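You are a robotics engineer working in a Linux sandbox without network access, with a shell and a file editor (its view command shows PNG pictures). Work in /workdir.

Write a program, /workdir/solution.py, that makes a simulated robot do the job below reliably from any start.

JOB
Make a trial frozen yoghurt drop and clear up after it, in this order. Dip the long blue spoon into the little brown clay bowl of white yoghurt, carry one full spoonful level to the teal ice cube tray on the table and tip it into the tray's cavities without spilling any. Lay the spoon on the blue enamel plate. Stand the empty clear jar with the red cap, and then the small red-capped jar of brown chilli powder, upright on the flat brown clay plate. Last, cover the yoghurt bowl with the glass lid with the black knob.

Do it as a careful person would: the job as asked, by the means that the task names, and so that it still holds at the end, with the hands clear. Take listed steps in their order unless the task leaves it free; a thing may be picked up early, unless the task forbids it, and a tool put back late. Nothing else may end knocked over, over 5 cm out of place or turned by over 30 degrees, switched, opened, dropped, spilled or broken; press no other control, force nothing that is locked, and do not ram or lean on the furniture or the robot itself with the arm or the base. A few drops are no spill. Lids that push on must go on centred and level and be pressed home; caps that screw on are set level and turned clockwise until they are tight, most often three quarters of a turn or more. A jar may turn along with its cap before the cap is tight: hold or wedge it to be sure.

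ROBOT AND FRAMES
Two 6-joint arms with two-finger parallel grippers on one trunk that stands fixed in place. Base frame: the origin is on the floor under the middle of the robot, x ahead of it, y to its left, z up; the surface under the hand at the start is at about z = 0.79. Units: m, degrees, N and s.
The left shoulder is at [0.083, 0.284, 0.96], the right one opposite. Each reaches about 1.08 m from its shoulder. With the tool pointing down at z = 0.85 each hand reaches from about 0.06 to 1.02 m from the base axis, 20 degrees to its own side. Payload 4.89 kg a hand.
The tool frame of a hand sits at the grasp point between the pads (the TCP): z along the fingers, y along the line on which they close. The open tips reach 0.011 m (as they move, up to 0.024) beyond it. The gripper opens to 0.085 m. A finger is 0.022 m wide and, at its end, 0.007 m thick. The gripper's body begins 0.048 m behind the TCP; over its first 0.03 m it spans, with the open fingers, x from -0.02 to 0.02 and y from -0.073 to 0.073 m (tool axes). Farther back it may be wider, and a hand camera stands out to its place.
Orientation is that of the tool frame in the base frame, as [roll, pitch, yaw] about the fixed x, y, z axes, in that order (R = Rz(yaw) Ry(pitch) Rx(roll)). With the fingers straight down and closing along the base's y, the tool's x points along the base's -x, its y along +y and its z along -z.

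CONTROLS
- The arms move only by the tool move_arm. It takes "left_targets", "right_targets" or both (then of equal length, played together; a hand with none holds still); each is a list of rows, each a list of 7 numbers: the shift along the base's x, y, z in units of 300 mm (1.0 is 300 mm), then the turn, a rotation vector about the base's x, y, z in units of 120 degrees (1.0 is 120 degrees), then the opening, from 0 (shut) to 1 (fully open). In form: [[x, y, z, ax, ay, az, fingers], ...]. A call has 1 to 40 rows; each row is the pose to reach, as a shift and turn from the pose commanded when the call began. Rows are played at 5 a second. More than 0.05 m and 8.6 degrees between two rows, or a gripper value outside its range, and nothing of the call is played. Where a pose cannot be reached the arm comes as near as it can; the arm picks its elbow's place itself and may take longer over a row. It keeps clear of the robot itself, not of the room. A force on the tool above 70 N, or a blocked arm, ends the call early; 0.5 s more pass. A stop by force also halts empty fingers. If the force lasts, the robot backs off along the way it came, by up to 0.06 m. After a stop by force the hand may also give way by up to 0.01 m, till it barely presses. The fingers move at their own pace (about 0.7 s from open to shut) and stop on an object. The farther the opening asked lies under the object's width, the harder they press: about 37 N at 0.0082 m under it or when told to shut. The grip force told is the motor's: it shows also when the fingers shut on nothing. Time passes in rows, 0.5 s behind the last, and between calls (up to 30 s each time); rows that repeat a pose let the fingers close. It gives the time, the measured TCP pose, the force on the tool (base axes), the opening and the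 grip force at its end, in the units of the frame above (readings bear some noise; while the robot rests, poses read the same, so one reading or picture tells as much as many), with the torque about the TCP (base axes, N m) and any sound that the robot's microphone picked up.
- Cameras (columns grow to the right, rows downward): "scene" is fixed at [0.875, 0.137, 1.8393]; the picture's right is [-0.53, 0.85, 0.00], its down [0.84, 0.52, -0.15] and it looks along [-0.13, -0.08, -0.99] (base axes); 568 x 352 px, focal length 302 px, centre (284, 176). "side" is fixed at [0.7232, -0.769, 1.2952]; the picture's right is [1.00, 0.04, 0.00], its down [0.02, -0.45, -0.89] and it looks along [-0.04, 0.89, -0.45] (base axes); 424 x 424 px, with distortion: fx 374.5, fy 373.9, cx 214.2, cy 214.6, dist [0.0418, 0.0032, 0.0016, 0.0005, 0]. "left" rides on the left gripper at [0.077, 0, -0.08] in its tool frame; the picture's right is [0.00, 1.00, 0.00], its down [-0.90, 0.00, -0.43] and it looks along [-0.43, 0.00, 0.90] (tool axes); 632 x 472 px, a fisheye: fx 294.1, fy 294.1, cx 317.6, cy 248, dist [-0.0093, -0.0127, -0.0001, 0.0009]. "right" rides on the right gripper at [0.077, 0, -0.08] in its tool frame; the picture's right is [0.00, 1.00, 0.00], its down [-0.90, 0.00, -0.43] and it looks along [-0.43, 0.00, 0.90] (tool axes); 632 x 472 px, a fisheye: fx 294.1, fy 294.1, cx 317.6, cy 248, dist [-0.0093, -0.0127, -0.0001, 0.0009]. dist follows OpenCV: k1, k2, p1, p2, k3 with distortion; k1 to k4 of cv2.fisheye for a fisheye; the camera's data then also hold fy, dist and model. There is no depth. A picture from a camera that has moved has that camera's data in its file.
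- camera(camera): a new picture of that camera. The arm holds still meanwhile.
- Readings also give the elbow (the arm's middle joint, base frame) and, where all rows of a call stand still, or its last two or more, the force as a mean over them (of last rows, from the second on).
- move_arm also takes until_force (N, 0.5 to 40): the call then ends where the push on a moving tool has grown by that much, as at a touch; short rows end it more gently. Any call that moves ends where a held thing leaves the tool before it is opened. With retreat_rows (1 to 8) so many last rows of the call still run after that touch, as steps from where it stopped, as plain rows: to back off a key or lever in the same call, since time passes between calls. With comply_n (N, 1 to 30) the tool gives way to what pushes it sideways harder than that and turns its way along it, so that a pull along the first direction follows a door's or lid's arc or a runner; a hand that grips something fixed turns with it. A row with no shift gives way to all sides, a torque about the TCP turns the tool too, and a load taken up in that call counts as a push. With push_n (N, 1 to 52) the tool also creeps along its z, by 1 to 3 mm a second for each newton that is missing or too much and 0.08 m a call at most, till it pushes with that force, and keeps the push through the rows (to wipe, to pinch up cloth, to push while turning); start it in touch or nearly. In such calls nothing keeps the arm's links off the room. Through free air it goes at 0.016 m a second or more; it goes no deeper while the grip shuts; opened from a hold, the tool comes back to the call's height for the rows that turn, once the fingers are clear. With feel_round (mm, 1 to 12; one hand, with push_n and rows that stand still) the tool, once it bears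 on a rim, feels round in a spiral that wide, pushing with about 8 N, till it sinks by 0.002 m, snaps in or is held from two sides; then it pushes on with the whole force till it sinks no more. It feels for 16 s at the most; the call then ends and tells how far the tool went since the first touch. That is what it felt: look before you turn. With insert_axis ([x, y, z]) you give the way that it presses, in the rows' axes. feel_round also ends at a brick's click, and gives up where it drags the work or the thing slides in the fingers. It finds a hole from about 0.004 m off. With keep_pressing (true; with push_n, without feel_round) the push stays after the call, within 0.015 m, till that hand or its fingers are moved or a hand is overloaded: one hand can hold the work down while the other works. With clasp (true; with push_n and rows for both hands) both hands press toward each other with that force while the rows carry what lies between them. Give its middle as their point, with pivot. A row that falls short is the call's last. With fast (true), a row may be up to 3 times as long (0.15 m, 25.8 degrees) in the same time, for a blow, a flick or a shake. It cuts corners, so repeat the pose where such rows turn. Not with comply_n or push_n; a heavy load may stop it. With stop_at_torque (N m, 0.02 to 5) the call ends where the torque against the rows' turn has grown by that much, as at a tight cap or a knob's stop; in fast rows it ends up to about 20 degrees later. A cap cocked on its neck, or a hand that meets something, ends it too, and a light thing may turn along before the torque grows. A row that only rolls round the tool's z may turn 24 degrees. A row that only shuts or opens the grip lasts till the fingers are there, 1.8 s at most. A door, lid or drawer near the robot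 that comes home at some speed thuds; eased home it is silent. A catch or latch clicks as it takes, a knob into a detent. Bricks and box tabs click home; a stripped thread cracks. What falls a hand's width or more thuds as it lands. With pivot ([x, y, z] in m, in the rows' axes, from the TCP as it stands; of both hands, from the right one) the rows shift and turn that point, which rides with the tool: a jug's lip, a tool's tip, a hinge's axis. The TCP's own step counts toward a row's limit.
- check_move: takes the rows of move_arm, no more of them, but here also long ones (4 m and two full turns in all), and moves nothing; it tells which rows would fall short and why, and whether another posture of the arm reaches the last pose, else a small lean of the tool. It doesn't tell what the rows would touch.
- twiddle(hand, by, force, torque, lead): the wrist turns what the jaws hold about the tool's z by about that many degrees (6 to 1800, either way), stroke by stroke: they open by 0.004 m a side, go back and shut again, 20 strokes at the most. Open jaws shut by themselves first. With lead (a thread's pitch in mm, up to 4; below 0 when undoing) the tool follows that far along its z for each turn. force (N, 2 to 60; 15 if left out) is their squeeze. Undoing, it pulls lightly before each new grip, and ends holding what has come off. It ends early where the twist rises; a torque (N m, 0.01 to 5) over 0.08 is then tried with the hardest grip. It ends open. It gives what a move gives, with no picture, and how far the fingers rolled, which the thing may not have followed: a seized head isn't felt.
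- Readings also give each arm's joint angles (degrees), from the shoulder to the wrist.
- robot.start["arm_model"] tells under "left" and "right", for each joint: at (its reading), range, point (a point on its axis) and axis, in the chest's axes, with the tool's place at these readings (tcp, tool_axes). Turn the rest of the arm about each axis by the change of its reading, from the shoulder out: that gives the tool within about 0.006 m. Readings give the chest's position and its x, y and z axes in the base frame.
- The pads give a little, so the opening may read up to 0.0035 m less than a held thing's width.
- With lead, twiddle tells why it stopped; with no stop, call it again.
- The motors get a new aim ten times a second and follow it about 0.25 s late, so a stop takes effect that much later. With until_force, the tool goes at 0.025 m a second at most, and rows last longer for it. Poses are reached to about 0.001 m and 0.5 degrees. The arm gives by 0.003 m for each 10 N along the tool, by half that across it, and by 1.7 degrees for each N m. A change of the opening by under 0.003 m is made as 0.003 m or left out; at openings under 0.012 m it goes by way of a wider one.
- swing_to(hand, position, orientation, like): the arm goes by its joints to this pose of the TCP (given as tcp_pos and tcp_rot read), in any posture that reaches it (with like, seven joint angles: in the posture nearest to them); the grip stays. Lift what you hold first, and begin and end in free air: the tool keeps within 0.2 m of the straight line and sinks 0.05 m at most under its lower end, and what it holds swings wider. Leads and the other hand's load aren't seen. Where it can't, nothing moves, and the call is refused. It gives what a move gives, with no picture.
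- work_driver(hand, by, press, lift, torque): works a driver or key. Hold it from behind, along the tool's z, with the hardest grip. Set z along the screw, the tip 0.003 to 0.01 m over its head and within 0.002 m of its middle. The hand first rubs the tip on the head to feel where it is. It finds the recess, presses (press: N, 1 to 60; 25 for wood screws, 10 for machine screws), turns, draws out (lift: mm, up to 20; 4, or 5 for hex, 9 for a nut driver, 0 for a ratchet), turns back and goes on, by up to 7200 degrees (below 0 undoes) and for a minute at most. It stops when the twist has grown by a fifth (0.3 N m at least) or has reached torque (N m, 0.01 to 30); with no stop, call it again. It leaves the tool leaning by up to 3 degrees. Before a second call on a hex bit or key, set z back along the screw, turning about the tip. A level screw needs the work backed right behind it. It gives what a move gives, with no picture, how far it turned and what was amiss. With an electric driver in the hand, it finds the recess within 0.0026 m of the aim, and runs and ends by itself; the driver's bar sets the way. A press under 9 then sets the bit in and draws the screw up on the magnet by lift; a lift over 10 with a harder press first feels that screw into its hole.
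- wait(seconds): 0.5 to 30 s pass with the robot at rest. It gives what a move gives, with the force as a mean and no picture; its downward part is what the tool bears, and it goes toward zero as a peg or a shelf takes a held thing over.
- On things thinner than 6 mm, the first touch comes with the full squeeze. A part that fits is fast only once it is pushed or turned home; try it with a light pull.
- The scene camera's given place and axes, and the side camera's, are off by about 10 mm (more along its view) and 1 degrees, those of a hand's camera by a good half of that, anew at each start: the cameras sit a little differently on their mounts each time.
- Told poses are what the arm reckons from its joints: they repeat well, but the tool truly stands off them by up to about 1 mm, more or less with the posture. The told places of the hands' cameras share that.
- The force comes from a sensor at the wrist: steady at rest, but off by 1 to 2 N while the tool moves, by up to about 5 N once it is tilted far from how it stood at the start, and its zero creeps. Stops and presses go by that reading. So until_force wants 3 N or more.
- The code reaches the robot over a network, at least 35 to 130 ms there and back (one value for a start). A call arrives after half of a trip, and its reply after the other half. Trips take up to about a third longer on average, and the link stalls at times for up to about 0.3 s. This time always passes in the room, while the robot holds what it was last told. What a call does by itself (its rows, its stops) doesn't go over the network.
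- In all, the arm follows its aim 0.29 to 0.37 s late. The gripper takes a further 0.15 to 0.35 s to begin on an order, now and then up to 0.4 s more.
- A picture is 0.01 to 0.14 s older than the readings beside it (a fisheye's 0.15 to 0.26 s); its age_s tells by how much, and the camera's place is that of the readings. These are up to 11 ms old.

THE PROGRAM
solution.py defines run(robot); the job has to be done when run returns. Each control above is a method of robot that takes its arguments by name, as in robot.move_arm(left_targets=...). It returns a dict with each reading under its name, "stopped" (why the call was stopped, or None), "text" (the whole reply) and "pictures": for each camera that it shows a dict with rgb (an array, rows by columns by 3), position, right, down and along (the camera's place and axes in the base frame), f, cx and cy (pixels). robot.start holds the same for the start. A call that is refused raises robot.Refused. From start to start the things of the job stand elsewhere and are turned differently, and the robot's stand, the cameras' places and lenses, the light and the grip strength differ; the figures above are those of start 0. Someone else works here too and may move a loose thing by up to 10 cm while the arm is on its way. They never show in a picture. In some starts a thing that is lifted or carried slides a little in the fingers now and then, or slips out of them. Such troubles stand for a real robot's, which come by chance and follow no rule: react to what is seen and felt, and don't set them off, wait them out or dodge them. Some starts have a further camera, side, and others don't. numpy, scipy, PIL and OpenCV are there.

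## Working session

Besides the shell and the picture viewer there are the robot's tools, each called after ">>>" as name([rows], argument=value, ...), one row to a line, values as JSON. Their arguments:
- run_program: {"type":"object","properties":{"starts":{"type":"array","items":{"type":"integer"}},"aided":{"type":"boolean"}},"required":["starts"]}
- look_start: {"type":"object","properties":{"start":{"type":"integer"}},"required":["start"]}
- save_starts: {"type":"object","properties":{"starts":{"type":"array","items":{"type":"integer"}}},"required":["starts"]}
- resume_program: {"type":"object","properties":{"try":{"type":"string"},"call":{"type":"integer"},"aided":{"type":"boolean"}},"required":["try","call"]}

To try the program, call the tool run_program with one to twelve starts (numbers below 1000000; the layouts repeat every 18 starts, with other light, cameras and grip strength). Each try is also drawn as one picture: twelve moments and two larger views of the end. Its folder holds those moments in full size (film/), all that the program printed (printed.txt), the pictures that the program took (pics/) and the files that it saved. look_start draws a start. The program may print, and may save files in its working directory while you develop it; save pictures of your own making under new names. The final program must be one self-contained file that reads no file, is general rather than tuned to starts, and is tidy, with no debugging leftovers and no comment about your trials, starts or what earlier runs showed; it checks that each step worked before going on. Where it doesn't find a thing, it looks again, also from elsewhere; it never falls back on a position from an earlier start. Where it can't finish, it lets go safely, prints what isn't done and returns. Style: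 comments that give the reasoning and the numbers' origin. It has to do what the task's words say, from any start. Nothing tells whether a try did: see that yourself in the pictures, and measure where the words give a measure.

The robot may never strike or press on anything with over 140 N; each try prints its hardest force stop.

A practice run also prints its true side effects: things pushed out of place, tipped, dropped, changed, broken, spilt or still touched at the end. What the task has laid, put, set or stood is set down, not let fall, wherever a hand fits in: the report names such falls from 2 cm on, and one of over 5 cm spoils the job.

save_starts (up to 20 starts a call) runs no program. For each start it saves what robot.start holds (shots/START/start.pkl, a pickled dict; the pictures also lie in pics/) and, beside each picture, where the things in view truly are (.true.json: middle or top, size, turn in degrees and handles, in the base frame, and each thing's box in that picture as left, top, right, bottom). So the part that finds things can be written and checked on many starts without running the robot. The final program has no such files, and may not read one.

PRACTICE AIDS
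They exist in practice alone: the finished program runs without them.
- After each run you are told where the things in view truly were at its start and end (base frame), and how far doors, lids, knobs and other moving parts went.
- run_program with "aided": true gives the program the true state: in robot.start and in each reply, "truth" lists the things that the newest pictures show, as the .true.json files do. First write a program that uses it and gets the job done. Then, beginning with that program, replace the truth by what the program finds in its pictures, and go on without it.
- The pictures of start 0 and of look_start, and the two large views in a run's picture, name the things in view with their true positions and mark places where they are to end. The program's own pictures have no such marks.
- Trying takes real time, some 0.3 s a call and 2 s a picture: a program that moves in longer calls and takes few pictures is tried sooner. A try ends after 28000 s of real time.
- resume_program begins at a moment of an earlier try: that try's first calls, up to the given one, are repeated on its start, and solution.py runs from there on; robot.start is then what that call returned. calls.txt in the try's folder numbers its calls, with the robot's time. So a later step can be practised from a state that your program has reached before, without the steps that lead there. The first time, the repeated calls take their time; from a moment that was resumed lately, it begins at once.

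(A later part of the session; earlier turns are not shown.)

```bash
cd /workdir; cat dev/a_model.py
```

```text
"""Make a trial frozen yoghurt drop and clear up after it.

The things are found by colour and outline in the pictures of the overhead
camera and the two hand cameras, whose mounting errors are first measured on
the lace cloth. Every move is checked beforehand against a model of the arms,
every thing is looked at again just before it is touched, and every step is
confirmed by sight or by feel before the next one begins.

A hand pose is (x, y, z, heading, lean): the fingers close along a level line
and point down, leaning by `lean` degrees toward `heading`. The place of a
thing is (x, y, z, heading, lean) too, of the middle of its underside.
"""
import contextlib
import copy
import itertools
from dataclasses import dataclass

import cv2
import numpy as np
from scipy.optimize import least_squares
from scipy.spatial import cKDTree
from scipy.spatial.transform import Rotation

TABLE = 0.79                    # given with the job; heights are then felt by touch
HANDS = ('left', 'right')
OTHER = {'left': 'right', 'right': 'left'}
FULL_OPENING = 0.085
WORK_AREA = (0.15, 1.25, -0.65, 0.75)   # x and y limits of what the arms can reach


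class Trouble(Exception):
    """A step did not go as planned; it may be tried again."""


class NoWay(Trouble):
    """No clear way leads to a pose; nothing has moved."""


class Unseen(Trouble):
    """The pictures do not show what was looked for."""


# ---------------------------------------------------------------- geometry

def wrap(degrees):
    return (degrees + 180) % 360 - 180


def toward(heading):
    """Level unit vector(s) of a heading."""
    a = np.radians(heading)
    return np.stack([np.cos(a), np.sin(a), np.zeros_like(a)], -1)


def bearing(vector):
    return np.degrees(np.arctan2(vector[..., 1], vector[..., 0]))


def length(vector):
    return np.linalg.norm(vector, axis=-1)


def axes(place):
    """Axes (as columns) of a place: x along its heading, raised by its lean."""
    place = np.asarray(place, float)
    ahead, lean = toward(place[..., 3]), np.radians(place[..., 4:5])
    x = ahead * np.cos(lean) + np.sin(lean) * (0, 0, 1)
    y = toward(place[..., 3] + 90)
    return np.stack([x, y, np.cross(x, y)], -1)


def tool_axes(pose):
    """Axes of the tool frame; the hand camera sits behind the heading."""
    return axes(pose) * (-1, 1, -1)


def in_room(place, points):
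    """Points given in a thing's own axes, in the base frame."""
    return place[:3] + np.asarray(points, float) @ axes(place).T


def shifted(pose, by):
    moved = np.array(pose, float)
    moved[..., :3] += by
    return moved


def raised(pose, by):
    return shifted(pose, (0, 0, by))


def in_all_headings(points):
    return np.array([[*point, heading, 0] for point in points for heading in range(0, 360, 10)])


def line(*poses, step=0.04, turn=7.0):
    """Rows through these poses (without the first), inside move_arm's row limits."""
    rows = []
    for a, b in zip(poses, poses[1:]):
        change = np.subtract(b, a)
        count = int(np.ceil(max(length(change[:3]) / step, length(change[3:]) / turn)))
        rows += [a + change * (i + 1) / count for i in range(count)]
    return np.array(rows or [poses[-1]], float)


# --------------------------------------------------------------- arm model

# Lengths read from robot.start["arm_model"]: two mirrored six-joint arms.
ARM_BASE = {'left': np.array([0.06, 0.42, 0.96]), 'right': np.array([0.06, -0.42, 0.96])}
INWARD = {'left': -1, 'right': 1}
UPPER_ARM, FOREARM, WRIST_SIDE, WRIST_LINK, TOOL_LENGTH = 0.425, 0.3922, 0.134, 0.0997, 0.2422
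# The joints' ranges, narrowed so that elbow and wrist stay off their stretched postures.
JOINT_LOW = np.array([-100, -25, 14, -60, 12, -171])
JOINT_HIGH = np.array([100, 105, 158, 268, 168, 171])


def solve_arm(hand, poses):
    """Elbow-up posture for each pose: degrees left to the nearest joint limit
    (negative if out of reach) and the elbow and the three wrist joints."""
    poses, side = np.atleast_2d(poses), INWARD[hand]
    tool, base = tool_axes(poses), ARM_BASE[hand]
    wrist3 = poses[:, :3] - TOOL_LENGTH * tool[:, :, 2]
    span = np.maximum(length((wrist3 - base)[:, :2]), WRIST_SIDE)
    swing = bearing(wrist3 - base) - np.degrees(np.arcsin(side * WRIST_SIDE / span))
    ahead, across = toward(swing), toward(swing + 90)
    link = np.cross(tool[:, :, 2], across)
    link /= length(link)[:, None] + 1e-9
    wrist2 = wrist3 - WRIST_LINK * link
    wrist1 = wrist2 - side * WRIST_SIDE * across
    out, up = ((wrist1 - base) * ahead).sum(1), wrist1[:, 2] - base[2]
    cosine = (out ** 2 + up ** 2 - UPPER_ARM ** 2 - FOREARM ** 2) / (2 * UPPER_ARM * FOREARM)
    bend = np.arccos(np.clip(cosine, -1, 1))
    stoop = np.arctan2(out, up) - np.arctan2(FOREARM * np.sin(bend), UPPER_ARM + FOREARM * np.cos(bend))
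    joints = np.degrees([
        np.radians(side * swing), stoop, bend,
        stoop + bend + np.arctan2(link[:, 2], (link * ahead).sum(1)),
        np.arccos(side * (tool[:, :, 2] * across).sum(1)),
        side * np.arctan2((tool[:, :, 1] * link).sum(1), -(tool[:, :, 0] * link).sum(1))]).T
    margin = np.minimum(joints - JOINT_LOW, JOINT_HIGH - joints).min(1)
    elbow = base + UPPER_ARM * (ahead * np.sin(stoop)[:, None] + np.cos(stoop)[:, None] * (0, 0, 1))
    return margin, (elbow, wrist1, wrist2, wrist3)


def unwound(hand, pose):
    """The pose with its heading within half a turn of the arm's own direction,
    so that blending two poses never takes the wrist through its end stop."""
    pose = np.array(pose, float)
    own = bearing(pose[..., :3] - ARM_BASE[hand]) - 10 * INWARD[hand]
    pose[..., 3] = own + wrap(pose[..., 3] - own)
    return pose


def fingertip(opening):
    """How far the tips reach beyond the TCP: 0.024 m shut, 0.011 m fully open."""
    return 0.024 - 0.013 * (opening / FULL_OPENING) ** 2


def arm_balls(hand, poses, opening):
    """Balls (x, y, z, radius) that enclose gripper, camera and arm, for each pose."""
    poses = np.atleast_2d(poses)
    half, tip = opening / 2, fingertip(opening)
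    finger = [(0, half + 0.003, tip - 0.011, 0.011), (0, half + 0.007, tip - 0.028, 0.013),
              (0, half + 0.016, tip - 0.055, 0.02), (0, 0.052, -0.068, 0.024)]
    own = np.array(finger + [(x, -y, z, r) for x, y, z, r in finger]
                   + [(0, 0, -0.072, 0.024), (0.077, 0, -0.092, 0.028), (0.045, 0, -0.125, 0.03)]
                   + [(0, 0, z, 0.047) for z in np.arange(-0.11, -0.29, -0.04)])
    centres = [poses[:, None, :3] + own[:, :3] @ tool_axes(poses).transpose(0, 2, 1)]
    radii = list(own[:, 3])
    elbow, wrist1, wrist2, wrist3 = solve_arm(hand, poses)[1]
    beside = wrist2 - wrist1                  # the upper arm runs beside the forearm's plane
    for a, b, radius, count in ((wrist3, wrist2 + 0.4 * (wrist2 - wrist3), 0.05, 3),
                                (wrist2, wrist1 - 0.15 * beside, 0.05, 4),
                                (wrist1, elbow, 0.048, 9), (elbow, elbow + beside, 0.07, 3),
                                (elbow + beside, ARM_BASE[hand] + beside, 0.065, 7)):
        centres.append(a[:, None] + (b - a)[:, None] * np.linspace(0, 1, count)[:, None])
        radii += [radius] * count
    centres = np.concatenate(centres, 1)
    return np.dstack([centres, np.broadcast_to(radii, centres.shape[:2])])


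# ------------------------------------------------------------------ things

@dataclass
class Grip:
    """How a thing is picked up."""
    point: tuple            # where the TCP goes, in the thing's own axes
    width: float            # of the thing between the pads
    opening: float          # of the fingers on their way in and out
    leans: tuple = (0,)     # leans of the hand that are possible, the best first
    shifts: tuple = (0,)    # likewise, shifts of the point along the thing
    flat: bool = False      # a flat handle: taken along its length, with the tips at the table


@dataclass(eq=False)
class Thing:
    """Measures of one thing, in metres, about the middle of its underside."""
    name: str
    colour: str
    rings: list             # edges of the coloured part; the outermost in a view is its outline
    solids: list            # upright prisms: (middle x, half length, half width, rounding, top)
    grip: Grip = None
    is_round: bool = True   # of the coloured part
    sunken: bool = False    # the colour is seen through an opening: the innermost edge counts

    def footprint(self):
        """Points round the underside."""
        ring = circle(1, 0)[::2]
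        return np.vstack([polygon(np.sign(ring) * (x, y, 0) + rounding * ring + (middle, 0, 0), 30)
                          for middle, x, y, rounding, _ in self.solids])


@dataclass
class Hold:
    """How a thing sits in a hand."""
    thing: Thing
    point: tuple            # the TCP, in the thing's own axes
    turn: float             # the hand's heading and lean, less those of the thing
    lean: float

    def pose_for(self, place, at=(0, 0, 0)):
        """Hand pose(s) that bring the thing's point `at` to this place."""
        return shifted(place, axes(place) @ np.subtract(self.point, at)) + (0, 0, 0, self.turn, self.lean)

    def place_from(self, pose):
        place = np.subtract(pose, (0, 0, 0, self.turn, self.lean))
        return shifted(place, -axes(place) @ np.array(self.point))


def circle(radius, z):
    return radius * toward(np.arange(0, 360, 5)) + (0, 0, z)


def polygon(corners, count=120):
    """Evenly spaced points round a closed, anticlockwise list of corners."""
    corners = np.array(list(corners) + [corners[0]], float)
    run = np.r_[0, np.cumsum(length(np.diff(corners, axis=0)))]
    at = (np.arange(count) + 0.5) * run[-1] / count
    return np.stack([np.interp(at, run, column) for column in corners.T], -1)


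def rectangle(x, y, z):
    return polygon([(x, y, z), (-x, y, z), (-x, -y, z), (x, -y, z)])


def spoon_rim(angles, inset=0.0):
    """Points on the oval rim of the spoon's bowl; angle 0 is its tip."""
    return toward(angles) * (0.0485 - inset, 0.03 - inset, 0) + (0.098, 0, 0.007)


# All sizes were measured in close, calibrated views of the things.
# The spoon is taken where its handle is widest, the jars by their caps, which leaves
# their weight hanging below the pads; a leaning hand reaches up to 0.14 m farther.
JAR_LEANS = (0, 15, 25, 35, 45, 55)
SPOON = Thing('spoon', 'blue',
              [polygon([(-0.1385, 0.011, 0.004), (-0.1385, -0.011, 0.004),
                        *spoon_rim(np.linspace(-169, 169, 27))], 160)],
              [(-0.04, 0.098, 0.011, 0, 0.008), (0.098, 0.038, 0.02, 0.01, 0.008)],
              Grip((-0.10, 0, 0.0238), 0.0205, 0.045, shifts=(0, 0.012, -0.012, 0.025, -0.022, 0.04), flat=True),
              is_round=False)
BOWL = Thing('yoghurt bowl', 'white', [circle(0.063, 0.0305), circle(0.0653, 0.0387)],
             [(0, 0, 0, 0.069, 0.041)], sunken=True)
BOWL_WALL = Thing('yoghurt bowl', 'shaded clay',
                  [circle(0.069, 0.0403), circle(0.0637, 0.025), circle(0.0542, 0.012), circle(0.037, 0)], [])
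TRAY = Thing('ice cube tray', 'teal', [rectangle(0.134, 0.052, 0.0305), rectangle(0.131, 0.05, 0.017)],
             [(0, 0.135, 0.0525, 0, 0.032)], is_round=False)
BLUE_PLATE = Thing('enamel plate', 'blue', [circle(0.1133, 0.016)], [(0, 0, 0, 0.115, 0.021)])
CLAY_PLATE = Thing('clay plate', 'clay', [circle(0.104, 0.016)], [(0, 0, 0, 0.105, 0.021)])
EMPTY_JAR = Thing('empty jar', 'red', [circle(0.0312, 0.1488), circle(0.0312, 0.1296)],
                  [(0, 0, 0, 0.034, 0.149)], Grip((0, 0, 0.133), 0.064, FULL_OPENING, JAR_LEANS))
CHILLI_JAR = Thing('chilli jar', 'red', [circle(0.022, 0.1288), circle(0.022, 0.1096)],
                   [(0, 0, 0, 0.025, 0.129)], Grip((0, 0, 0.113), 0.046, 0.07, JAR_LEANS))
LID = Thing('glass lid', 'black', [circle(0.02, 0.06), circle(0.02, 0.047)],
            [(0, 0.02, 0, 0.0955, 0.02), (0, 0, 0, 0.07, 0.033), (0, 0, 0, 0.022, 0.063)],
            Grip((0, 0, 0.06), 0.043, 0.07))
JARS = (EMPTY_JAR, CHILLI_JAR)
THINGS = (*JARS, BLUE_PLATE, CLAY_PLATE, SPOON, BOWL, TRAY, LID)


def distance_to(thing, place, points):
    """Distance from points to a thing that stands at this place (negative inside)."""
    local = (points - place[:3]) @ axes(place)
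    gaps = []
    for middle, half_x, half_y, rounding, top in thing.solids:
        x, y = abs(local[..., 0] - middle) - half_x, abs(local[..., 1]) - half_y
        aside = np.hypot(np.maximum(x, 0), np.maximum(y, 0)) + np.minimum(np.maximum(x, y), 0) - rounding
        above = local[..., 2] - top
        gaps.append(np.hypot(np.maximum(aside, 0), np.maximum(above, 0))
                    + np.minimum(np.maximum(aside, above), 0))
    return np.min(gaps, 0)
```

```bash
cd /workdir; cat dev/b_vision.py
```

```text
# ----------------------------------------------------------------- cameras

def ramp(value, low, high):
    return np.clip((value - low) / (high - low), 0, 1)


def colour_map(colour, rgb):
    """How well each pixel fits a colour (0 to 1); rgb is relative to the white cloth."""
    r, g, b = np.moveaxis(rgb, -1, 0)
    most, least = rgb.max(-1), rgb.min(-1)
    scale = most + 0.1                        # keeps the noise of dark pixels from counting as hue
    if colour == 'blue':
        return ramp((b - np.maximum(r, g)) / scale, 0.08, 0.26)
    if colour == 'teal':
        return ramp((g - r) / scale, 0.04, 0.2) * ramp((b - g) / scale, 0.22, 0.12)
    # Glare pales the caps and the glazed clay, so their ramps begin low. Red has g <= b, brown g > b.
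    brownish = ramp((g - b) / (g + 0.1), 0.1, 0.25)
    if colour == 'red':
        return ramp((r - g) / scale, 0.06, 0.58) * ramp(r, 0.15, 0.35) * (1 - brownish)
    if colour == 'clay':
        return ramp((r - b) / scale, 0.08, 0.5) * (0.7 + 0.3 * brownish)
    if colour == 'black':
        return ramp(most, 0.6, 0.35) * ramp((most - least) / scale, 0.26, 0.16)
    if colour == 'shaded clay':
        return np.maximum(colour_map('clay', rgb), ramp(most, 0.3, 0.12))
    return ramp(least, 0.3, 0.7)


def sample(image, pixels):
    pixels = np.asarray(pixels, np.float32)
    return cv2.remap(image, pixels[..., 0], pixels[..., 1], cv2.INTER_LINEAR)


def grid(area, z, cell):
    x, y = np.meshgrid(np.arange(*area[:2], cell), np.arange(*area[2:], cell), indexing='ij')
    return np.stack([x, y, np.full_like(x, z)], -1)


class View:
    """One picture, its camera's geometry, and which of its pixels show the room."""

    def __init__(self, camera, picture, mount, arms):
        self.camera = camera
        self.told_position = np.array(picture['position'], float)
        u, _, vt = np.linalg.svd(np.transpose([picture[key] for key in ('right', 'down', 'along')]))
        self.told_axes = u @ vt
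        self.focal = np.array([picture['f'], picture.get('fy', picture['f'])])
        self.centre = np.array([picture['cx'], picture['cy']])
        self.fisheye = picture.get('model') == 'fisheye'
        self.dist = np.array(picture.get('dist', np.zeros(5)), float)
        self.remount(mount)
        rgb = np.asarray(picture['rgb'], np.float32)
        few = rgb[::4, ::4].reshape(-1, 3)    # the cloth is the bulk of what is bright
        self.rgb = rgb / np.median(few[few.min(1) >= np.percentile(few.min(1), 80)], 0).clip(1)
        self.clear = self.unhidden(arms)
        self.maps = {}

    def remount(self, mount):
        """Correct the told camera pose by a shift and a turn in the camera's own axes."""
        self.position = self.told_position + self.told_axes @ mount[:3]
        self.axes = self.told_axes @ Rotation.from_rotvec(mount[3:]).as_matrix()

    def project(self, points):
        local = (np.asarray(points, float) - self.position) @ self.axes
        aside, k = length(local[..., :2]) + 1e-12, self.dist
        if self.fisheye:
            t = np.minimum(np.arctan2(aside, local[..., 2]), 1.6)
            radius = t * (1 + k[0] * t ** 2 + k[1] * t ** 4 + k[2] * t ** 6 + k[3] * t ** 8)
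        else:
            t = aside / np.maximum(local[..., 2], aside / 3)
            radius = t * (1 + k[0] * t ** 2 + k[1] * t ** 4 + k[4] * t ** 6)
        return local[..., :2] * (radius / aside)[..., None] * self.focal + self.centre

    def unhidden(self, arms):
        """Mask of the pixels not hidden by the robot; arms holds (pose, opening) by hand."""
        mask = np.zeros(self.rgb.shape[:2], np.uint8)
        if self.fisheye:                      # its round image ends 1.07 rad off the axis
            cv2.circle(mask, self.centre.astype(int).tolist(), int(1.03 * self.focal[0]), 1, -1)
        else:
            mask[:] = 1
        for hand, (pose, opening) in arms.items():
            if hand == self.camera:
                for corners in gripper_hulls(opening):
                    pixels = self.project(pose[:3] + corners @ tool_axes(pose).T)
                    cv2.fillConvexPoly(mask, cv2.convexHull(pixels.astype(np.int32)), 0)
                continue
            for ball in arm_balls(hand, pose, opening)[0]:
                across = np.linalg.svd((ball[:3] - self.position)[None])[2][1:]
                pixels = self.project(ball[:3] + circle(ball[3] + 0.008, 0)[::6, :2] @ across)
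                if (ball[:3] - self.position) @ self.axes[:, 2] > 0:
                    cv2.fillConvexPoly(mask, cv2.convexHull(pixels.astype(np.int32)), 0)
        return mask.astype(np.float32)

    def without(self, places):
        """This view with things blanked out; places are given by thing."""
        view = copy.copy(self)
        view.clear = self.clear.copy()
        for thing, place in places.items():
            for edge, (*_, top) in zip(np.split(thing.footprint(), len(thing.solids)), thing.solids):
                corners = in_room(place, np.vstack([edge, raised(edge, top)]))
                corners = corners[(corners - self.position) @ self.axes[:, 2] > 0]
                if len(corners):
                    cv2.fillConvexPoly(view.clear, cv2.convexHull(self.project(corners).astype(np.int32)), 0)
        return view

    def shows(self, colour, pixels):
        """The colour's strength at these pixels, and whether they are in clear view."""
        if colour not in self.maps:
            self.maps[colour] = colour_map(colour, self.rgb).astype(np.float32)
        return sample(self.maps[colour], pixels), sample(self.clear, pixels) > 0.99


def gripper_hulls(opening):
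    """Corner points (tool axes) of the pads, linkages and palm, which a hand's camera sees."""
    half, tip = opening / 2, fingertip(opening) + 0.001
    parts = [(0.012, [(half - 0.002, tip), (half + 0.01, tip),
                      (half - 0.002, tip - 0.045), (half + 0.018, tip - 0.045)]),
             (0.019, [(half, tip - 0.045), (half + 0.03, tip - 0.045), (0.004, -0.085), (0.072, -0.08)]),
             (0.04, [(0, -0.066), (0.04, -0.066), (0, -0.1), (0.04, -0.1)])]
    return [np.array([(x, side * y, z) for x in (-thick, thick) for y, z in section])
            for thick, section in parts for side in (-1, 1)]


def cloth_matches(a, b, slack):
    """Rays (camera axes) along which two views see the same patches of the lace.

    Both are redrawn from straight above, where they differ by a small shift only.
    `slack` bounds that shift and stays well below the lace's period of 0.13 m."""
    cell = 0.003 if 'scene' in (a.camera, b.camera) else 0.0015    # about a pixel on the table
    half, reach = 14, int(slack / cell)
    points = grid(WORK_AREA, TABLE, cell)
    plans, clear = [], True
    for view in (a, b):
        pixels = view.project(points)
        plans.append(cv2.GaussianBlur(sample(view.rgb[..., 1], pixels), (0, 0), 1.0))
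        clear = clear & (sample(view.clear, pixels) > 0.99)
        # Beyond 63 degrees from the vertical the lace is too foreshortened.
        clear = clear & (length(points - view.position) < 2.2 * (view.position[2] - TABLE))
    pairs, edge = [], half + reach
    for i, j in itertools.product(*(range(edge, size - edge, 18) for size in clear.shape)):
        patch = np.s_[i - half:i + half + 1, j - half:j + half + 1]
        if not clear[patch].all() or plans[0][patch].std() < 0.04 or plans[0][patch].mean() < 0.6:
            continue
        around = plans[1][i - edge:i + edge + 1, j - edge:j + edge + 1]
        score = cv2.matchTemplate(around, plans[0][patch], cv2.TM_CCOEFF_NORMED)
        m, n = np.unravel_index(score.argmax(), score.shape)
        if score[m, n] > 0.8 and 0 < min(m, n) and max(m, n) < 2 * reach:
            peaks = [0.5 * (s[0] - s[2]) / (s[0] - 2 * s[1] + s[2] - 1e-9)
                     for s in (score[m - 1:m + 2, n], score[m, n - 1:n + 2])]
            shift = np.array([m + peaks[0] - reach, n + peaks[1] - reach, 0]) * cell
            pairs.append((points[i, j], points[i, j] + shift))
    pairs = np.reshape(pairs, (-1, 2, 3))
    return (pairs[:, 0] - a.position) @ a.axes, (pairs[:, 1] - b.position) @ b.axes


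def calibrate(views):
    """Mounting errors of the cameras that make all views agree on the cloth."""
    cameras = sorted({view.camera for view in views})
    usual = np.tile([0.01] * 3 + [np.radians(1)] * 3, len(cameras))   # errors named with the job

    def on_table(view, rays):
        rays = rays @ view.axes.T
        return view.position[:2] + rays[:, :2] * (TABLE - view.position[2]) / rays[:, 2:]

    def misfit(errors, matches):
        for view in views:
            view.remount(errors.reshape(-1, 6)[cameras.index(view.camera)])
        gaps = [(on_table(a, rays[0]) - on_table(b, rays[1])).ravel() / 0.001 for a, b, rays in matches]
        return np.concatenate(gaps + [errors / usual])

    errors = np.zeros(len(usual))
    for slack, tolerance in ((0.045, 4.0), (0.009, 0.7)):
        matches = [(a, b, cloth_matches(a, b, slack)) for a, b in itertools.combinations(views, 2)]
        errors = least_squares(misfit, errors, args=(matches,), loss='cauchy',
                               f_scale=tolerance, x_scale=usual).x
        left = misfit(errors, matches)
    if len(left) < 400 or np.median(abs(left)) > 1.5:
        raise Trouble('the cameras do not agree on the cloth')
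    return dict(zip(cameras, errors.reshape(-1, 6)))


def find_cloth(view):
    """Outline (x, y corners) of the table's cloth: the largest bright patch from above."""
    cell = 0.005
    white, clear = view.shows('white', view.project(grid(WORK_AREA, TABLE, cell)))
    bright = (cv2.blur(white * clear, (5, 5)) > 0.5).astype(np.uint8)
    patches, _ = cv2.findContours(bright, cv2.RETR_EXTERNAL, cv2.CHAIN_APPROX_SIMPLE)
    if not patches:
        raise Trouble('the table is not in view')
    hull = cv2.convexHull(max(patches, key=cv2.contourArea))[:, 0, ::-1]
    return (hull * cell + WORK_AREA[::2]).astype(np.float32)


# ---------------------------------------------------------- finding things

# Shares of a thing's visible outline that lie on edges of its colour. A LIKELY thing counts as
# still there. To count as moved it must be CONVINCING, as the lace's roundels get up to 0.7.
SURE, CONVINCING, LIKELY = 0.88, 0.75, 0.5


def candidates(thing, view, cloth, area, z, count=3):
    """Rough places in an area of the cloth where a patch of the thing's colour, size and shape shows."""
    cell, ring = 0.004, thing.rings[0]
    points = grid(area, z + ring[:, 2].mean(), cell)
    colour, clear = view.shows(thing.colour, view.project(points))
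    clear = clear.astype(np.float32)
    size = int(length(ring[:, :2]).max() / cell) + 5

    def share(mask):
        total, seen = (cv2.filter2D(image, -1, mask / np.float32(mask.sum()), borderType=cv2.BORDER_CONSTANT)
                       for image in (colour * clear, clear))
        return total / np.maximum(seen, 0.6)

    headings = [0] if thing.is_round else np.arange(0, 360, 5)
    scores = []
    for heading in headings:
        corners = (ring @ axes([0, 0, 0, heading, 0]).T)[:, 1::-1] / cell + size
        inside = np.zeros((2 * size + 1, 2 * size + 1), np.uint8)
        cv2.fillPoly(inside, [np.round(corners * 16).astype(np.int32)], 1, shift=4)
        border = cv2.dilate(inside, np.ones((3, 3), np.uint8), iterations=1 if thing.sunken else 3) - inside
        scores.append(share(inside) - share(border))
    best, turned = np.max(scores, 0), np.argmax(scores, 0)
    corners = ((cloth - area[::2]) / cell)[:, ::-1].astype(np.int32)
    best *= cv2.fillConvexPoly(np.zeros(best.shape, np.uint8), corners, 1)
    places = []
    for _ in range(count):
        at = np.unravel_index(best.argmax(), best.shape)
        if best[at] > 0.25:
            places.append(np.array([*points[at][:2], z, headings[turned[at]], 0]))
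        best[length(points - points[at]) < 0.04] = 0
    return places


def normals(pixels):
    """Outward unit normals along a closed curve."""
    run = np.roll(pixels, -1, 0) - np.roll(pixels, 1, 0)
    normal = run[:, ::-1] * (1, -1) / (length(run)[:, None] + 1e-9)
    return normal * np.sign(((pixels - pixels.mean(0)) * normal).sum())


def outline(thing, view, place):
    """Points (own axes) round the coloured part, as this view has it."""
    rings = np.array(thing.rings)
    pixels, count = view.project(in_room(place, rings)), rings.shape[1]
    if thing.sunken or len(rings) == 1:
        return rings[(pixels * normals(pixels[0])).sum(-1).argmin(0), np.arange(count)]
    hull = cv2.convexHull(pixels.reshape(-1, 2).astype(np.float32), returnPoints=False)[:, 0]
    return polygon(rings.reshape(-1, 3)[hull], count)


def edges(thing, view, place, slack):
    """Where the colour really ends, across each visible point of the expected outline.

    Gives the outline's points (own axes), their outward normals and the edges' pixels,
    the error to expect of each (pixels), and whether a clear edge was there at all."""
    points = outline(thing, view, place)
    pixels = view.project(in_room(place, points))
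    normal = normals(pixels)
    scale = view.focal[0] / length(in_room(place, points) - view.position)      # pixels a metre
    error = 0.5 + 0.0008 * scale                # half a pixel, and what the shapes leave out
    offsets = np.linspace(-1, 1, 41) * (slack * scale + 2.5)[:, None]

    def across(by):
        return pixels[:, None] + (offsets + by * error[:, None])[..., None] * normal[:, None]

    # The picture's own contrast places an edge; the colour on its two sides vouches for it.
    side = 1.2 if thing.sunken else 2.0         # the rim round a sunken colour is narrow
    (inside, clear), (outside, also_clear) = (view.shows(thing.colour, across(by)) for by in (-side, side))
    fall = cv2.blur(inside - outside, (3, 1))
    at = np.arange(len(fall)), (fall * length(sample(view.rgb, across(-1)) - sample(view.rgb, across(1)))).argmax(1)
    seen = (clear & also_clear).all(1)
    if view.fisheye:                            # from over half a metre it sees the table too flat
        seen &= scale > view.focal[0] / 0.55
    return [array[seen] for array in (points, normal, across(0)[at], error, fall[at] > 0.3)]


def fit(thing, views, place_of, guess, least_seen=0.2):
    """Adjust the numbers behind place_of until the outline lies on the edges in all views.

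    Gives them, and the share of the visible outline that lies on an edge;
    that is 0 where all edges found add up to less than `least_seen` of one outline."""
    def misses(numbers, found):
        place = place_of(numbers)
        return np.concatenate([((view.project(in_room(place, points)) - pixels) * normal).sum(1) / error
                               for view, (points, normal, pixels, error, _) in zip(views, found)])

    numbers = np.array(guess, float)
    for slack in (0.012, 0.005, 0.003):
        found = [edges(thing, view, place_of(numbers), slack) for view in views]
        sharp = np.concatenate([item[4] for item in found])
        if sharp.sum() < least_seen * len(thing.rings[0]):
            return numbers, 0.0
        numbers = least_squares(lambda n: misses(n, found)[sharp], numbers, loss='cauchy',
                                f_scale=slack / 0.003, x_scale='jac', max_nfev=15).x
    return numbers, np.mean(sharp & (abs(misses(numbers, found)) < 2.5))


def fit_standing(thing, views, place, least_seen=0.2):
    """Refine the place of a thing that stands level at a known height."""
    free = [0, 1] if thing.is_round else [0, 1, 3]

    def place_of(numbers):
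        result = np.array(place, float)
        result[free] = numbers
        return result

    numbers, quality = fit(thing, views, place_of, place[free], least_seen)
    return place_of(numbers), quality


def lid_heading(views, place):
    """Heading of the oval lid's long axis: along its steel rim the picture is smooth,
    while an oval that is turned wrongly runs over the lace."""
    rim = toward(np.arange(0, 360, 2)) * (0.108, 0.0885, 0) + (0, 0, 0.008)
    headings = np.arange(0, 180, 5)
    points = np.array([in_room(np.r_[place[:3], heading, 0], rim) for heading in headings])
    rough, count = 0, 1
    for view in views:
        pixels = view.project(points)
        clear = sample(view.clear, pixels)[:, 1:] > 0.99
        rough += (np.minimum(abs(np.diff(sample(view.rgb[..., 1], pixels))), 0.1) * clear).sum(1)
        count += clear.sum(1)
    return headings[np.argmin(rough / count)]


def covered_length(view, place):
    """Length of the spoon's rim that lies under yoghurt. A load bulges over the rim,
    whereas the film that stays on a used spoon leaves the rim blue."""
    x = np.arange(-0.03, 0.0401, 0.002)
    angles = np.degrees(np.arccos(x / 0.0485))
    sides = []
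    for side in (-1, 1):
        across = np.array([spoon_rim(side * angles, inset) for inset in np.linspace(-0.002, 0.006, 9)])
        blue, clear = view.shows('blue', view.project(in_room(place, across)))
        if clear.mean() > 0.9:
            sides.append(0.002 * (blue.max(0) < 0.15).sum())
    if not sides:
        raise Unseen("the spoon's bowl is not in view")
    return np.mean(sides)



def yoghurt_area(view, tray):
    """Area of the tray's cavities in which yoghurt shows. Shaded, it has over 0.3 of the
    cloth's brightness, and it is as red as it is green, which even a glaring teal is not."""
    cell = 0.002
    pixels = view.project(in_room(tray, grid((-0.12, 0.12, -0.038, 0.038), 0.03, cell)))
    r, g, _ = np.moveaxis(sample(view.rgb, pixels), -1, 0)
    return cell ** 2 * ((r > 0.3) & (r > 0.88 * g) & (sample(view.clear, pixels) > 0.99)).sum()


def cap_slide(view, jar, place):
    """How far a held jar hangs below this place: where, on the camera's side, its red cap ends."""
    edge = in_room(place, jar.rings[1])
    near = edge[np.argsort(length(edge - view.position))[:7]]
    slides = np.arange(-0.01, 0.045, 0.001)
    red = view.shows('red', view.project([raised(near, -slide) for slide in slides]))[0].mean(1)
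    return slides[3 + np.argmax(np.convolve(red, [-1, -1, -1, 0, 1, 1, 1], 'valid'))]
```

```bash
cd /workdir; cat dev/z_debug.py; cat tmp/mock.py; cat tmp/s.py tmp/h.py tmp/l.sh
```

```text
# ======== development logging (not part of the final program)
import pickle, time
np.set_printoptions(suppress=True, linewidth=200, precision=4)
_NAMES={SPOON:'enamel spoon',BOWL:'nut bowl',TRAY:'ice cube tray',BLUE_PLATE:'enamel plate',CLAY_PLATE:'clay plate',EMPTY_JAR:'small jar',CHILLI_JAR:'chilli powder jar',LID:'slow cooker lid'}
import builtins
_LOG=open('log.txt','w')
def print(*a):
    builtins.print(*a,file=_LOG,flush=True)
    if str(a[0])[:3] in ('Tro','Not','The'): builtins.print(*a)
_L={}; _T={}; _N=[0]; _P={}; _Q=[]
class _Spy:
    def __init__(s,r): s.r=r; s.start=r.start; s.Refused=r.Refused
    def wait(s,**k): return s.r.wait(**k)
    def move_arm(s,**k):
        l=s.r.move_arm(**k)
        for h in HANDS:
            if h+'_targets' in k: print('  t',l['time'],h,len(k[h+'_targets']),l[h+'_tcp_pos'],l[h+'_tcp_rot'],'F',l[h+'_force'],'T',l[h+'_torque'],'w',l[h+'_gripper_width'],l[h+'_finger_force'],(l['stopped'] or '')[:150],*[x for x in l['text'].split('\n') if x.split(':')[0] not in l or 'sound' in x])
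        return l
    def camera(s,camera):
        l=s.r.camera(camera=camera); _P[camera]=l['pictures'][camera]
        for t in l.get('truth') or []: _T[t['name']]=t
        return l
def _wrap(cls,name,after=None):
    f=getattr(cls,name)
    def g(self,*a,**k):
        if not after: print(name,*[x.name if isinstance(x,Thing) else x for x in a if isinstance(x,(Thing,str))])
        r=f(self,*a,**k)
        if after: after(self,r,*a)
        return r
    setattr(cls,name,g)
def _looked(self,r,*a):
    _N[0]+=1; print(' look',_N[0])
    if SAVE: pickle.dump(dict(pics={c:_P[c] for c in self.views},arms={h:(self.pose(h),self.width(h)) for h in HANDS},truth=dict(_T),mounts=self.mounts,cloth=self.cloth,time=self.reading['time'],
        places={t.name:p for t,p in self.places.items()},holds={h:(o.thing.name,o.point,o.turn,o.lean) for h,o in self.holds.items()}),open('v%03d.pkl'%_N[0],'wb'))
_fit=fit
def fit(*a,**k):
    r=_fit(*a,**k); _Q.append(round(float(r[1]),2)); return r
def _rec(self,r,th,*a):
    if 'jar' in th.name and r and len(_Q)==1 and length(self.places[th][:2]-_L.get(th,0))<0.002: return _Q.clear()
    if r: _L[th]=self.places[th][:2]
    t=_T.get(_NAMES[th]); p=self.places.get(th)
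    print('   see',th.name,r,p,_Q,'' if t is None or p is None else 'err %s yaw %.1f tilt %s z %s'%((1000*(p[:2]-t['centre'][:2])).round(1),wrap(2*(p[3]-t['yaw']))/2,t['tilt'],t['foot_top_z'])); _Q.clear()
def _ms(self,r,h):
    t=_T.get('enamel spoon'); print('   held x%.4f lean%.1f'%(self.holds[h].point[0],self.holds[h].lean),self.holds[h].place_from(self.pose(h)),_Q,t and (t['centre'],t['yaw'],t['tilt'],t['foot_top_z'])); _Q.clear()
_wrap(Rig,'look',_looked); _wrap(Rig,'recognise',_rec); _wrap(Job,'measure_spoon',_ms); _wrap(Job,'spoon_load',lambda s,r,h:print('   load',r))
for _n in ('pick','put','close_on','let_go','fetch'): _wrap(Handler,_n)
for _n in ('scoop','carry','tip','watch','check_tray','review','give_up'): _wrap(Job,_n)
_wrap(Rig,'survey',lambda s,r:print('mounts',s.mounts,'cloth',s.cloth.min(0),s.cloth.max(0)))
_wrap(Job,'tray_has_yoghurt',lambda s,r:print('NOTE tray',*[round(1e4*yoghurt_area(v,s.places[TRAY])) for v in s.views_of(TRAY)]))
SAVE=True
_run=run
def run(robot):
    _run(_Spy(robot))
    T=robot.camera(camera='scene').get('truth') or []
    for t in T: print(t)
    builtins.print('tilts',{t['name']:t['tilt'] for t in T if t['tilt']})
exec(open('tmp/common.py').read()); exec(open('dev/c_motion.py').read()); exec(open('dev/d_job.py').read())
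import sys
class Fake:
    class Refused(Exception): pass
    def __init__(s,i,seed):
        st=pickle.load(open(f'shots/{i}/start.pkl','rb')); s.S,T=start(i); s.l={k:v for k,v in st.items() if k!='pictures'}; s.start=dict(s.l); s.t=0
        s.T={th:np.array([*T[n]['centre'][:2],TABLE,T[n]['yaw'] if not th.is_round or th is LID else 0,0]) for th,n in NAMES.items()}; s.cloth=find_cloth(s.S[0]); s.note=''
        if seed:
            g=np.random.default_rng(seed*100+i); th=THINGS[g.integers(8)]; th=th if seed<100 else (SPOON,SPOON,LID)[seed%3]
            for _ in range(200):
                p=shifted(s.T[th],g.uniform(0.04,0.1)*toward(g.uniform(0,360))); F=in_room(p,th.footprint())
                if min(distance_to(o,q,F).min() for o,q in s.T.items() if o is not th)>0.01 and min(cv2.pointPolygonTest(s.cloth,(float(f[0]),float(f[1])),True) for f in F)>0.02:
                    s.note=f'{th.name} by {(p-s.T[th])[:2].round(2)}'; s.T[th]=p; break
    def wait(s,seconds): s.t+=seconds+0.6; s.l['stopped']=None; return dict(s.l)
    def move_arm(s,**k):
        s.l['stopped']=None; n=0
        for h in HANDS:
            if h+'_targets' not in k: continue
            r=np.array(k[h+'_targets']); n=len(r); assert n<=40
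            f=3 if k.get('fast') else 1
            assert length(np.diff(np.vstack([[0,0,0],r[:,:3]]),axis=0)).max()*0.3<=0.05*f,'step'
            Rs=Rotation.from_rotvec(np.vstack([[0,0,0],r[:,3:6]])*120,degrees=True); assert np.degrees((Rs[1:]*Rs[:-1].inv()).magnitude()).max()<=8.6*f,'turn'
            s.l[h+'_tcp_pos']=list(np.array(s.l[h+'_tcp_pos'])+0.3*r[-1,:3]); s.l[h+'_tcp_rot']=(Rs[-1]*Rotation.from_euler('xyz',s.l[h+'_tcp_rot'],degrees=True)).as_euler('xyz',degrees=True)
            p=pose_of(s.l,h); assert solve_arm(h,p)[0]>-3,('reach',p)
            if r[-1,6]>0: s.l[h+'_gripper_width']=r[-1,6]*0.085
            elif h not in s.job.holds: s.l[h+'_gripper_width']=min([t for t in THINGS if t.grip],key=lambda t:length(in_room(s.T[t],t.grip.point)-p[:3])).grip.width; s.log.append(f'{h[0]}+{p.round(2)[[0,1,3,4]].tolist()}')
            if h in s.job.holds:
                o=s.job.holds[h]; s.T[o.thing]=o.place_from(p)
                if 'until_force' in k and n>8: s.l['stopped']='touch'; s.l[h+'_tcp_pos'][2]+=0.015; s.T[o.thing][2]+=0.015; s.log.append(f'{h[0]}-{p.round(2)[[0,1,3]].tolist()}')
        s.t+=0.2*n+0.7; return dict(s.l)
RealJob=Job
class Job(RealJob):
    def __init__(s,r): super().__init__(r); r.job=s; r.log=[]
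    def look(s,c=None): s.reading=s.robot.wait(0.8); return []
    def survey(s):
        for p in s.CALIBRATION+(s.REST,): s.both_to(p); s.look()
        s.cloth=s.robot.cloth; s.find(*THINGS)
    def recognise(s,t,*a): s.places[t]=s.robot.T[t].copy(); return True
    def route(s,h,g):
        try: return super().route(h,g)
        except NoWay:
            if len(sys.argv)>4:
                P=np.array([s.pose(h),unwound(h,g)]); o=s.swept(OTHER[h],s.pose(OTHER[h])); print('\nNOWAY',h,P,s.clearance(h,P,s.holds.get(h),s.width(h)),s.clearance(h,P,s.holds.get(h),s.width(h),avoid=o),solve_arm(h,P)[0])
                P[:,2]=max(1.0,P[:,2].max()); L=line(*P); print(s.clearance(h,L,s.holds.get(h),s.width(h),avoid=o).round(3),solve_arm(h,L)[0].round())
            raise
    def measure_spoon(s,h): pass
    def tray_has_yoghurt(s): return True
    def spoon_load(s,h): return 0 if s.tipped else 0.04
    def carry(s,h): s.robot.log.append(f'dip {s.pose(h)[3]:.0f} tip {np.round(s.tipping_plan(h,s.holds[h]),3).tolist()}'); return super().carry(h)
for seed in eval(sys.argv[1]):
  for i in eval(sys.argv[2]):
    r=Fake(i,seed); t=time.process_time(); print(seed,i,r.note,end=' '); run(r); print('    sim %.0f cpu %.0f'%(r.t,time.process_time()-t),*(r.log if len(sys.argv)>3 else [len(r.log)]),flush=True)
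# summary of events in runs: true moves of unheld things, misses and large errors
import pickle,glob,sys,re,numpy as np
N={'spoon':'enamel spoon','empty jar':'small jar','chilli jar':'chilli powder jar','glass lid':'slow cooker lid'}
for run in sorted(glob.glob(f'runs/{sys.argv[1]}*')):
    out=[]; last={}; ph=set()
    for f in sorted(glob.glob(run+'/v*.pkl')):
        d=pickle.load(open(f,'rb')); held={N[o[0]] for o in d['holds'].values()}
        for k,t in d['truth'].items():
            c=np.array(t['centre'])
            if k in last and k not in held|ph and 'cap' not in k and abs(c-last[k]).max()>0.003: out.append(f"MOVED@{int(f[-7:-4])} {k} {(1000*(c-last[k])).round().astype(int).tolist()} t{t['tilt']}")
            last[k]=c
        ph=held
    n=0
    for l in open(run+'/log.txt'):
        if l.startswith(' look'): n=int(l.split()[1])
        m=re.match(r'\s+see (.*?) (True|False)',l)
        if m:
            e=re.search(r'err \[(.*?)\]',l); e=np.hypot(*map(float,e[1].split())) if e else 0
            if m[2]=='False' or e>4.5: out.append(f"{n}:{m[1]} {'unseen' if m[2]=='False' else round(e)}")
        if l.startswith('   load'): out.append(f'{n}:load {float(l.split()[1]):.3f}')
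        if l.startswith(('Trouble','Not','NOTE')): out.append(f'{n}:'+l.strip())
    print(run[5:],'; '.join(out))
# held things: model place vs truth
exec(open('tmp/common.py').read())
import sys
for run in sorted(glob.glob(f'runs/{sys.argv[1]}*')):
    last=None; out=[]
    for f in sorted(glob.glob(run+'/v*.pkl')):
        d=pickle.load(open(f,'rb'))
        for h,o in d['holds'].items():
            th=BYNAME[o[0]]; t=d['truth'][NAMES[th]]; p=Hold(th,th.grip.point,o[2],0 if th is SPOON else o[3]).place_from(d['arms'][h][0]); e=1000*(t['centre']-in_room(p,(0,0,t['size'][2]/2)))@axes(d['arms'][h][0]*(1,1,1,1,0))
            if last is None or last[0] is not th or length(e-last[1])>2.5: out.append(f"{int(f[-7:-4])}:{th.name[:5]}{e.round().astype(int).tolist()}t{t['tilt']}"); last=(th,e)
    print(run[5:],*out)
#!/bin/bash
# l.sh run from-pattern [lines]
awk "/$2/{p=1} p" runs/$1/log.txt | sed 's/np.float64//; s/  */ /g; s/ 0\. 0\. \]/]/; s/stopped in row.*changed.*/STOP/; s/yaw [-0-9.]* //' | cut -c1-190 | head -${3:-40}
```

```bash
cd /workdir; grep -h -o "stopped.*" runs/02[4-9]*/log.txt | sed 's/[0-9.]\+/N/g' | sort | uniq -c | sort -rn | cut -c1-260 | head -20; grep -B2 -A6 "left the tool" runs/029*/log.txt | cut -c1-330 | head -50
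```

```text
     61 stopped in row N (left hand): the force on the tool changed by as much as was asked; the commanded pose now lies on the row's line, as far along as th
     38 stopped in row N (left hand): the force on the tool changed by as much as was asked; the commanded pose now lies on the row's line, as far along as t
     11 stopped in row N (right hand): the force on the tool changed by as much as was asked; the commanded pose now lies on the row's line, as far along as t
      4 stopped in row N (right hand): the force on the tool changed by as much as was asked; the commanded pose now lies on the row's line, as far along as 
      4 stopped in row N (left hand): the held thing left the tool; the commanded pose is now the measured one
      2 stopped in row N (right hand): the held thing left the tool; the commanded pose is now the measured one
      1 stopped in row N (right hand): the held thing left the tool; the commanded pose is now the measured oneN
      1 stopped in row N (left hand): the held thing left the tool; the commanded pose is now the measured oneN
runs/029_start18/log.txt-   see glass lid True [ 0.424   0.0626  0.79   35.      0.    ] [0.9] err [-0.  -0.4] yaw -26.0 tilt 0 z [0.79, 0.853]
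runs/029_start18/log.txt-  t 223.4 right 2 [0.4245, 0.0623, 0.8505] [179.8, -0.1, -130.0] F [-2.1, 1.3, 0.7] T [-0.09, -0.39, 0.01] w 0.0428 20.5 
runs/029_start18/log.txt:  t 224.9 right 4 [0.4243, 0.0624, 0.8907] [-179.7, 0.0, -130.0] F [-0.5, 0.0, 0.0] T [-0.01, -0.07, -0.01] w 0.0288 1.5 stopped in row 4 (right hand): the held thing left the tool; the commanded pose is now the measured one
runs/029_start18/log.txt:Trouble while trying to cover the bowl with the lid: a move was stopped in row 4 (right hand): the held thing left the tool; the commanded pose is now the measured one.
runs/029_start18/log.txt-  t 225.8 left 1 [0.4198, 0.5793, 1.0802] [179.8, 0.0, 139.8] F [0.2, -0.3, -0.2] T [0.06, 0.02, 0.01] w 0.0706 0.1 
runs/029_start18/log.txt-  t 227.3 right 4 [0.4245, 0.0619, 0.9408] [-179.7, 0.0, -130.0] F [-1.1, 0.4, -0.4] T [-0.06, -0.15, 0.0] w 0.0 17.1 
runs/029_start18/log.txt-  t 229.2 right 2 [0.4245, 0.0619, 0.9406] [179.9, -0.1, -130.0] F [0.0, 0.0, -1.2] T [-0.01, -0.01, -0.02] w 0.0853 0.0 
runs/029_start18/log.txt- look 37
runs/029_start18/log.txt-   see yoghurt bowl True [0.7001 0.079  0.79   0.     0.    ] [0.99] err [0.1 1. ] yaw -90.0 tilt 0 z [0.79, 0.831]
runs/029_start18/log.txt-fetch glass lid
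--
runs/029_start21/log.txt-  t 59.3 left 1 [0.4856, -0.1032, 0.8154] [-179.9, 0.1, -175.6] F [0.3, 0.1, 0.0] T [-0.03, 0.06, 0.0] w 0.0451 0.0 
runs/029_start21/log.txt-  t 61.0 left 2 [0.4855, -0.103, 0.8154] [179.8, 0.0, -175.3] F [0.3, 0.5, 0.3] T [-0.05, 0.03, 0.01] w 0.0184 31.4 
runs/029_start21/log.txt:  t 62.6 left 4 [0.4854, -0.1032, 0.8553] [179.9, 0.0, -175.3] F [-0.3, -0.1, -0.2] T [0.01, -0.03, -0.04] w 0.0 21.9 stopped in row 4 (left hand): the held thing left the tool; the commanded pose is now the measured one
runs/029_start21/log.txt-Trouble while trying to tip a spoonful of yoghurt into the tray: the spoon slipped out of the hand.
runs/029_start21/log.txt-  t 64.2 left 4 [0.4852, -0.1029, 0.9053] [179.9, 0.0, -175.3] F [0.0, -0.2, -0.5] T [0.02, 0.0, -0.03] w 0.0 21.9 
runs/029_start21/log.txt-  t 66.3 left 2 [0.4852, -0.1029, 0.9054] [179.9, 0.0, -175.3] F [-0.1, -0.2, -0.7] T [0.02, -0.01, -0.02] w 0.0848 0.0 
runs/029_start21/log.txt-  t 67.3 right 1 [0.42, -0.5799, 1.0799] [-180.0, -0.1, -140.2] F [0.2, 0.2, -0.2] T [-0.01, 0.04, 0.01] w 0.0851 0.1 
runs/029_start21/log.txt-  t 68.5 right 2 [0.42, -0.5798, 1.0799] [-180.0, -0.1, -140.2] F [0.3, 0.3, -0.1] T [-0.03, 0.04, 0.0] w 0.0851 0.0 
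runs/029_start21/log.txt-fetch spoon
--
runs/029_start21/log.txt-   see glass lid True [ 0.4535  0.1512  0.79   95.      0.    ] [0.95] err [0.5 1.2] yaw 7.0 tilt 0 z [0.79, 0.853]
runs/029_start21/log.txt-  t 246.1 left 2 [0.4523, 0.1515, 0.8502] [179.7, -0.1, 145.1] F [0.0, 0.6, 0.1] T [-0.13, 0.22, -0.09] w 0.0435 30.7 
runs/029_start21/log.txt:  t 247.7 left 4 [0.4528, 0.1518, 0.8898] [179.9, -0.1, 145.1] F [0.0, -0.1, -0.8] T [0.02, -0.01, -0.02] w 0.0227 1.7 stopped in row 4 (left hand): the held thing left the tool; the commanded pose is now the measured one
runs/029_start21/log.txt:Trouble while trying to cover the bowl with the lid: a move was stopped in row 4 (left hand): the held thing left the tool; the commanded pose is now the measured one.
runs/029_start21/log.txt-  t 248.6 right 1 [0.4195, -0.5801, 1.0797] [179.9, 0.1, -139.8] F [0.2, -0.4, 0.1] T [0.07, 0.03, 0.01] w 0.0851 0.1 
runs/029_start21/log.txt- look 40
runs/029_start21/log.txt-   see empty jar True [0.9505 0.1965 0.7942 0.     0.    ] [0.79, 0.82, 0.35] err [1.5 2.5] yaw 60.0 tilt 0 z [0.794, 0.923]
runs/029_start21/log.txt-   see chilli jar True [0.8835 0.2132 0.7942 0.     0.    ] [0.83, 0.83, 0.39] err [-0.5  0.2] yaw -80.0 tilt 0 z [0.794, 0.903]
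runs/029_start21/log.txt-   see yoghurt bowl True [0.6783 0.1229 0.79   0.     0.    ] [1.0] err [-1.7  0.9] yaw 23.0 tilt 0 z [0.79, 0.831]
runs/029_start21/log.txt-fetch glass lid
```

```bash
cd /workdir; python3 tmp/s.py 029 | cut -c1-700; python3 tmp/h.py 029 | cut -c1-400
```

```text
029_start18 13:load 0.033; 14:load 0.033; 16:load 0.000; 17:NOTE tray 0 0 5; 25:chilli jar unseen; 26:empty jar unseen; 26:empty jar unseen; 26:empty jar 6; 32:empty jar 6; 36:Trouble while trying to cover the bowl with the lid: a move was stopped in row 4 (right hand): the held thing left the tool; the commanded pose is now the measured one.; 43:spoon 6
029_start19 MOVED@9 enamel spoon [65, 22, 0] t0; 16:load 0.032; 17:load 0.031; 19:load 0.000; 20:NOTE tray 0 0 6
029_start20 13:load 0.034; 14:load 0.038; 16:load 0.000; 17:NOTE tray 1 0 6
029_start21 MOVED@8 slow cooker lid [-15, 89, 0] t0; 9:Trouble while trying to tip a spoonful of yoghurt into the tray: the spoon slipped out of the hand.; 16:load 0.031; 17:load 0.036; 19:load 0.000; 20:NOTE tray 5 0 5; 39:Trouble while trying to cover the bowl with the lid: a move was stopped in row 4 (left hand): the held thing left the tool; the commanded pose is now the measured one.; 46:spoon 5
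029_start22 13:load 0.033; 14:load 0.039; 16:load 0.000; 17:NOTE tray 9 0 5; 37:yoghurt bowl 9; 38:yoghurt bowl 8
029_start23 MOVED@9 enamel spoon [-21, -95, 0] t0; 16:load 0.035; 17:load 0.039; 19:load 0.000; 20:NOTE tray 0 0 7; 28:chilli jar unseen; 34:empty jar unseen
029_start24 13:load 0.032; 14:load 0.038; 16:load 0.000; 17:NOTE tray 4 0 7; 37:yoghurt bowl 6
029_start25 13:load 0.033; 14:load 0.038; 16:load 0.000; 17:NOTE tray 5 0 6; 37:yoghurt bowl 8; 38:yoghurt bowl 8
029_start26 13:load 0.035; 14:load 0.033; 16:load 0.000; 17:NOTE tray 7 0 5; 37:yoghurt bowl 7
029_start27 13:load 0.033; 14:load 0.039; 16:load 0.000; 17:NOTE tray 0 0 7; 31:empty jar unseen; 34:glass lid unseen; 34:glass lid unseen
029_start32 MOVED@9 enamel spoon [-38, -55, 0] t0; 16:load 0.034; 17:load 0.036; 19:load 0.000; 20:NOTE tray 3 0 5
029_start33 13:load 0.033; 14:load 0.036; 16:load 0.000; 17:NOTE tray 0 0 5; 31:empty jar 5; 33:yoghurt bowl unseen; 33:yoghurt bowl unseen
029_start18 10:spoon[-1, 0, -1]t0 14:spoon[-1, 0, -11]t4 15:spoon[-5, 0, -10]t29 16:spoon[0, 0, -11]t0 19:spoon[-1, 0, -19]t5 25:empty[-1, -1, -31]t0 31:chill[1, 1, 0]t1 41:glass[1, 0, -1]t0
029_start19 13:spoon[1, -1, -1]t0 15:spoon[-3, 0, -7]t35 16:spoon[1, 0, -8]t1 18:spoon[-2, 0, -8]t29 19:spoon[1, 0, -13]t3 28:empty[-2, 0, 0]t0 34:chill[-1, 1, 1]t0 40:glass[-1, 0, 0]t0
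029_start20 10:spoon[1, 0, 0]t0 13:spoon[1, 0, -2]t1 25:empty[1, 0, -1]t0 31:chill[0, 0, 0]t0 37:glass[1, 0, 1]t1
029_start21 13:spoon[1, 0, -2]t0 22:spoon[0, 0, -8]t3 28:empty[-1, 0, 0]t0 34:chill[0, -1, 0]t1 44:glass[1, 0, 0]t0
029_start22 10:spoon[-1, 0, -1]t0 25:empty[-1, 0, 0]t0 31:chill[1, 1, 0]t0 37:glass[2, 0, -1]t0
029_start23 13:spoon[2, -1, -1]t0 28:empty[-1, 0, 0]t0 34:chill[0, 0, 0]t0 40:glass[0, 0, 1]t0
029_start24 10:spoon[0, 1, -1]t0 25:empty[0, 2, 0]t0 31:chill[0, 1, 0]t0 37:glass[0, 0, 0]t0
029_start25 10:spoon[1, 0, -1]t0 25:empty[0, 0, 0]t0 31:chill[0, 0, 0]t0 37:glass[2, 0, -1]t0
029_start26 10:spoon[-1, 0, -1]t0 11:spoon[0, 0, -7]t3 12:spoon[-3, 0, -5]t31 13:spoon[0, 0, -7]t1 14:spoon[0, 0, -15]t3 15:spoon[-6, 0, -13]t29 16:spoon[2, 0, -15]t0 25:empty[-1, 0, -1]t1 31:chill[-1, 0, -1]t1 37:glass[1, 0, 0]t0
029_start27 10:spoon[0, 1, 0]t0 25:empty[0, 0, -1]t0 31:chill[0, 1, 0]t0 38:glass[1, 0, -1]t0
029_start32 13:spoon[1, 0, -2]t0 15:spoon[-3, 0, -7]t34 16:spoon[1, 0, -8]t0 18:spoon[-3, 0, -7]t29 19:spoon[1, 0, -18]t5 22:spoon[2, 0, -30]t6 28:empty[-1, -1, 0]t0 34:chill[0, -1, 0]t0 40:glass[-1, -1, -2]t0
029_start33 10:spoon[0, 0, -2]t0 25:empty[1, 0, 0]t0 31:chill[0, 0, 0]t1 38:glass[0, 0, 0]t1
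```

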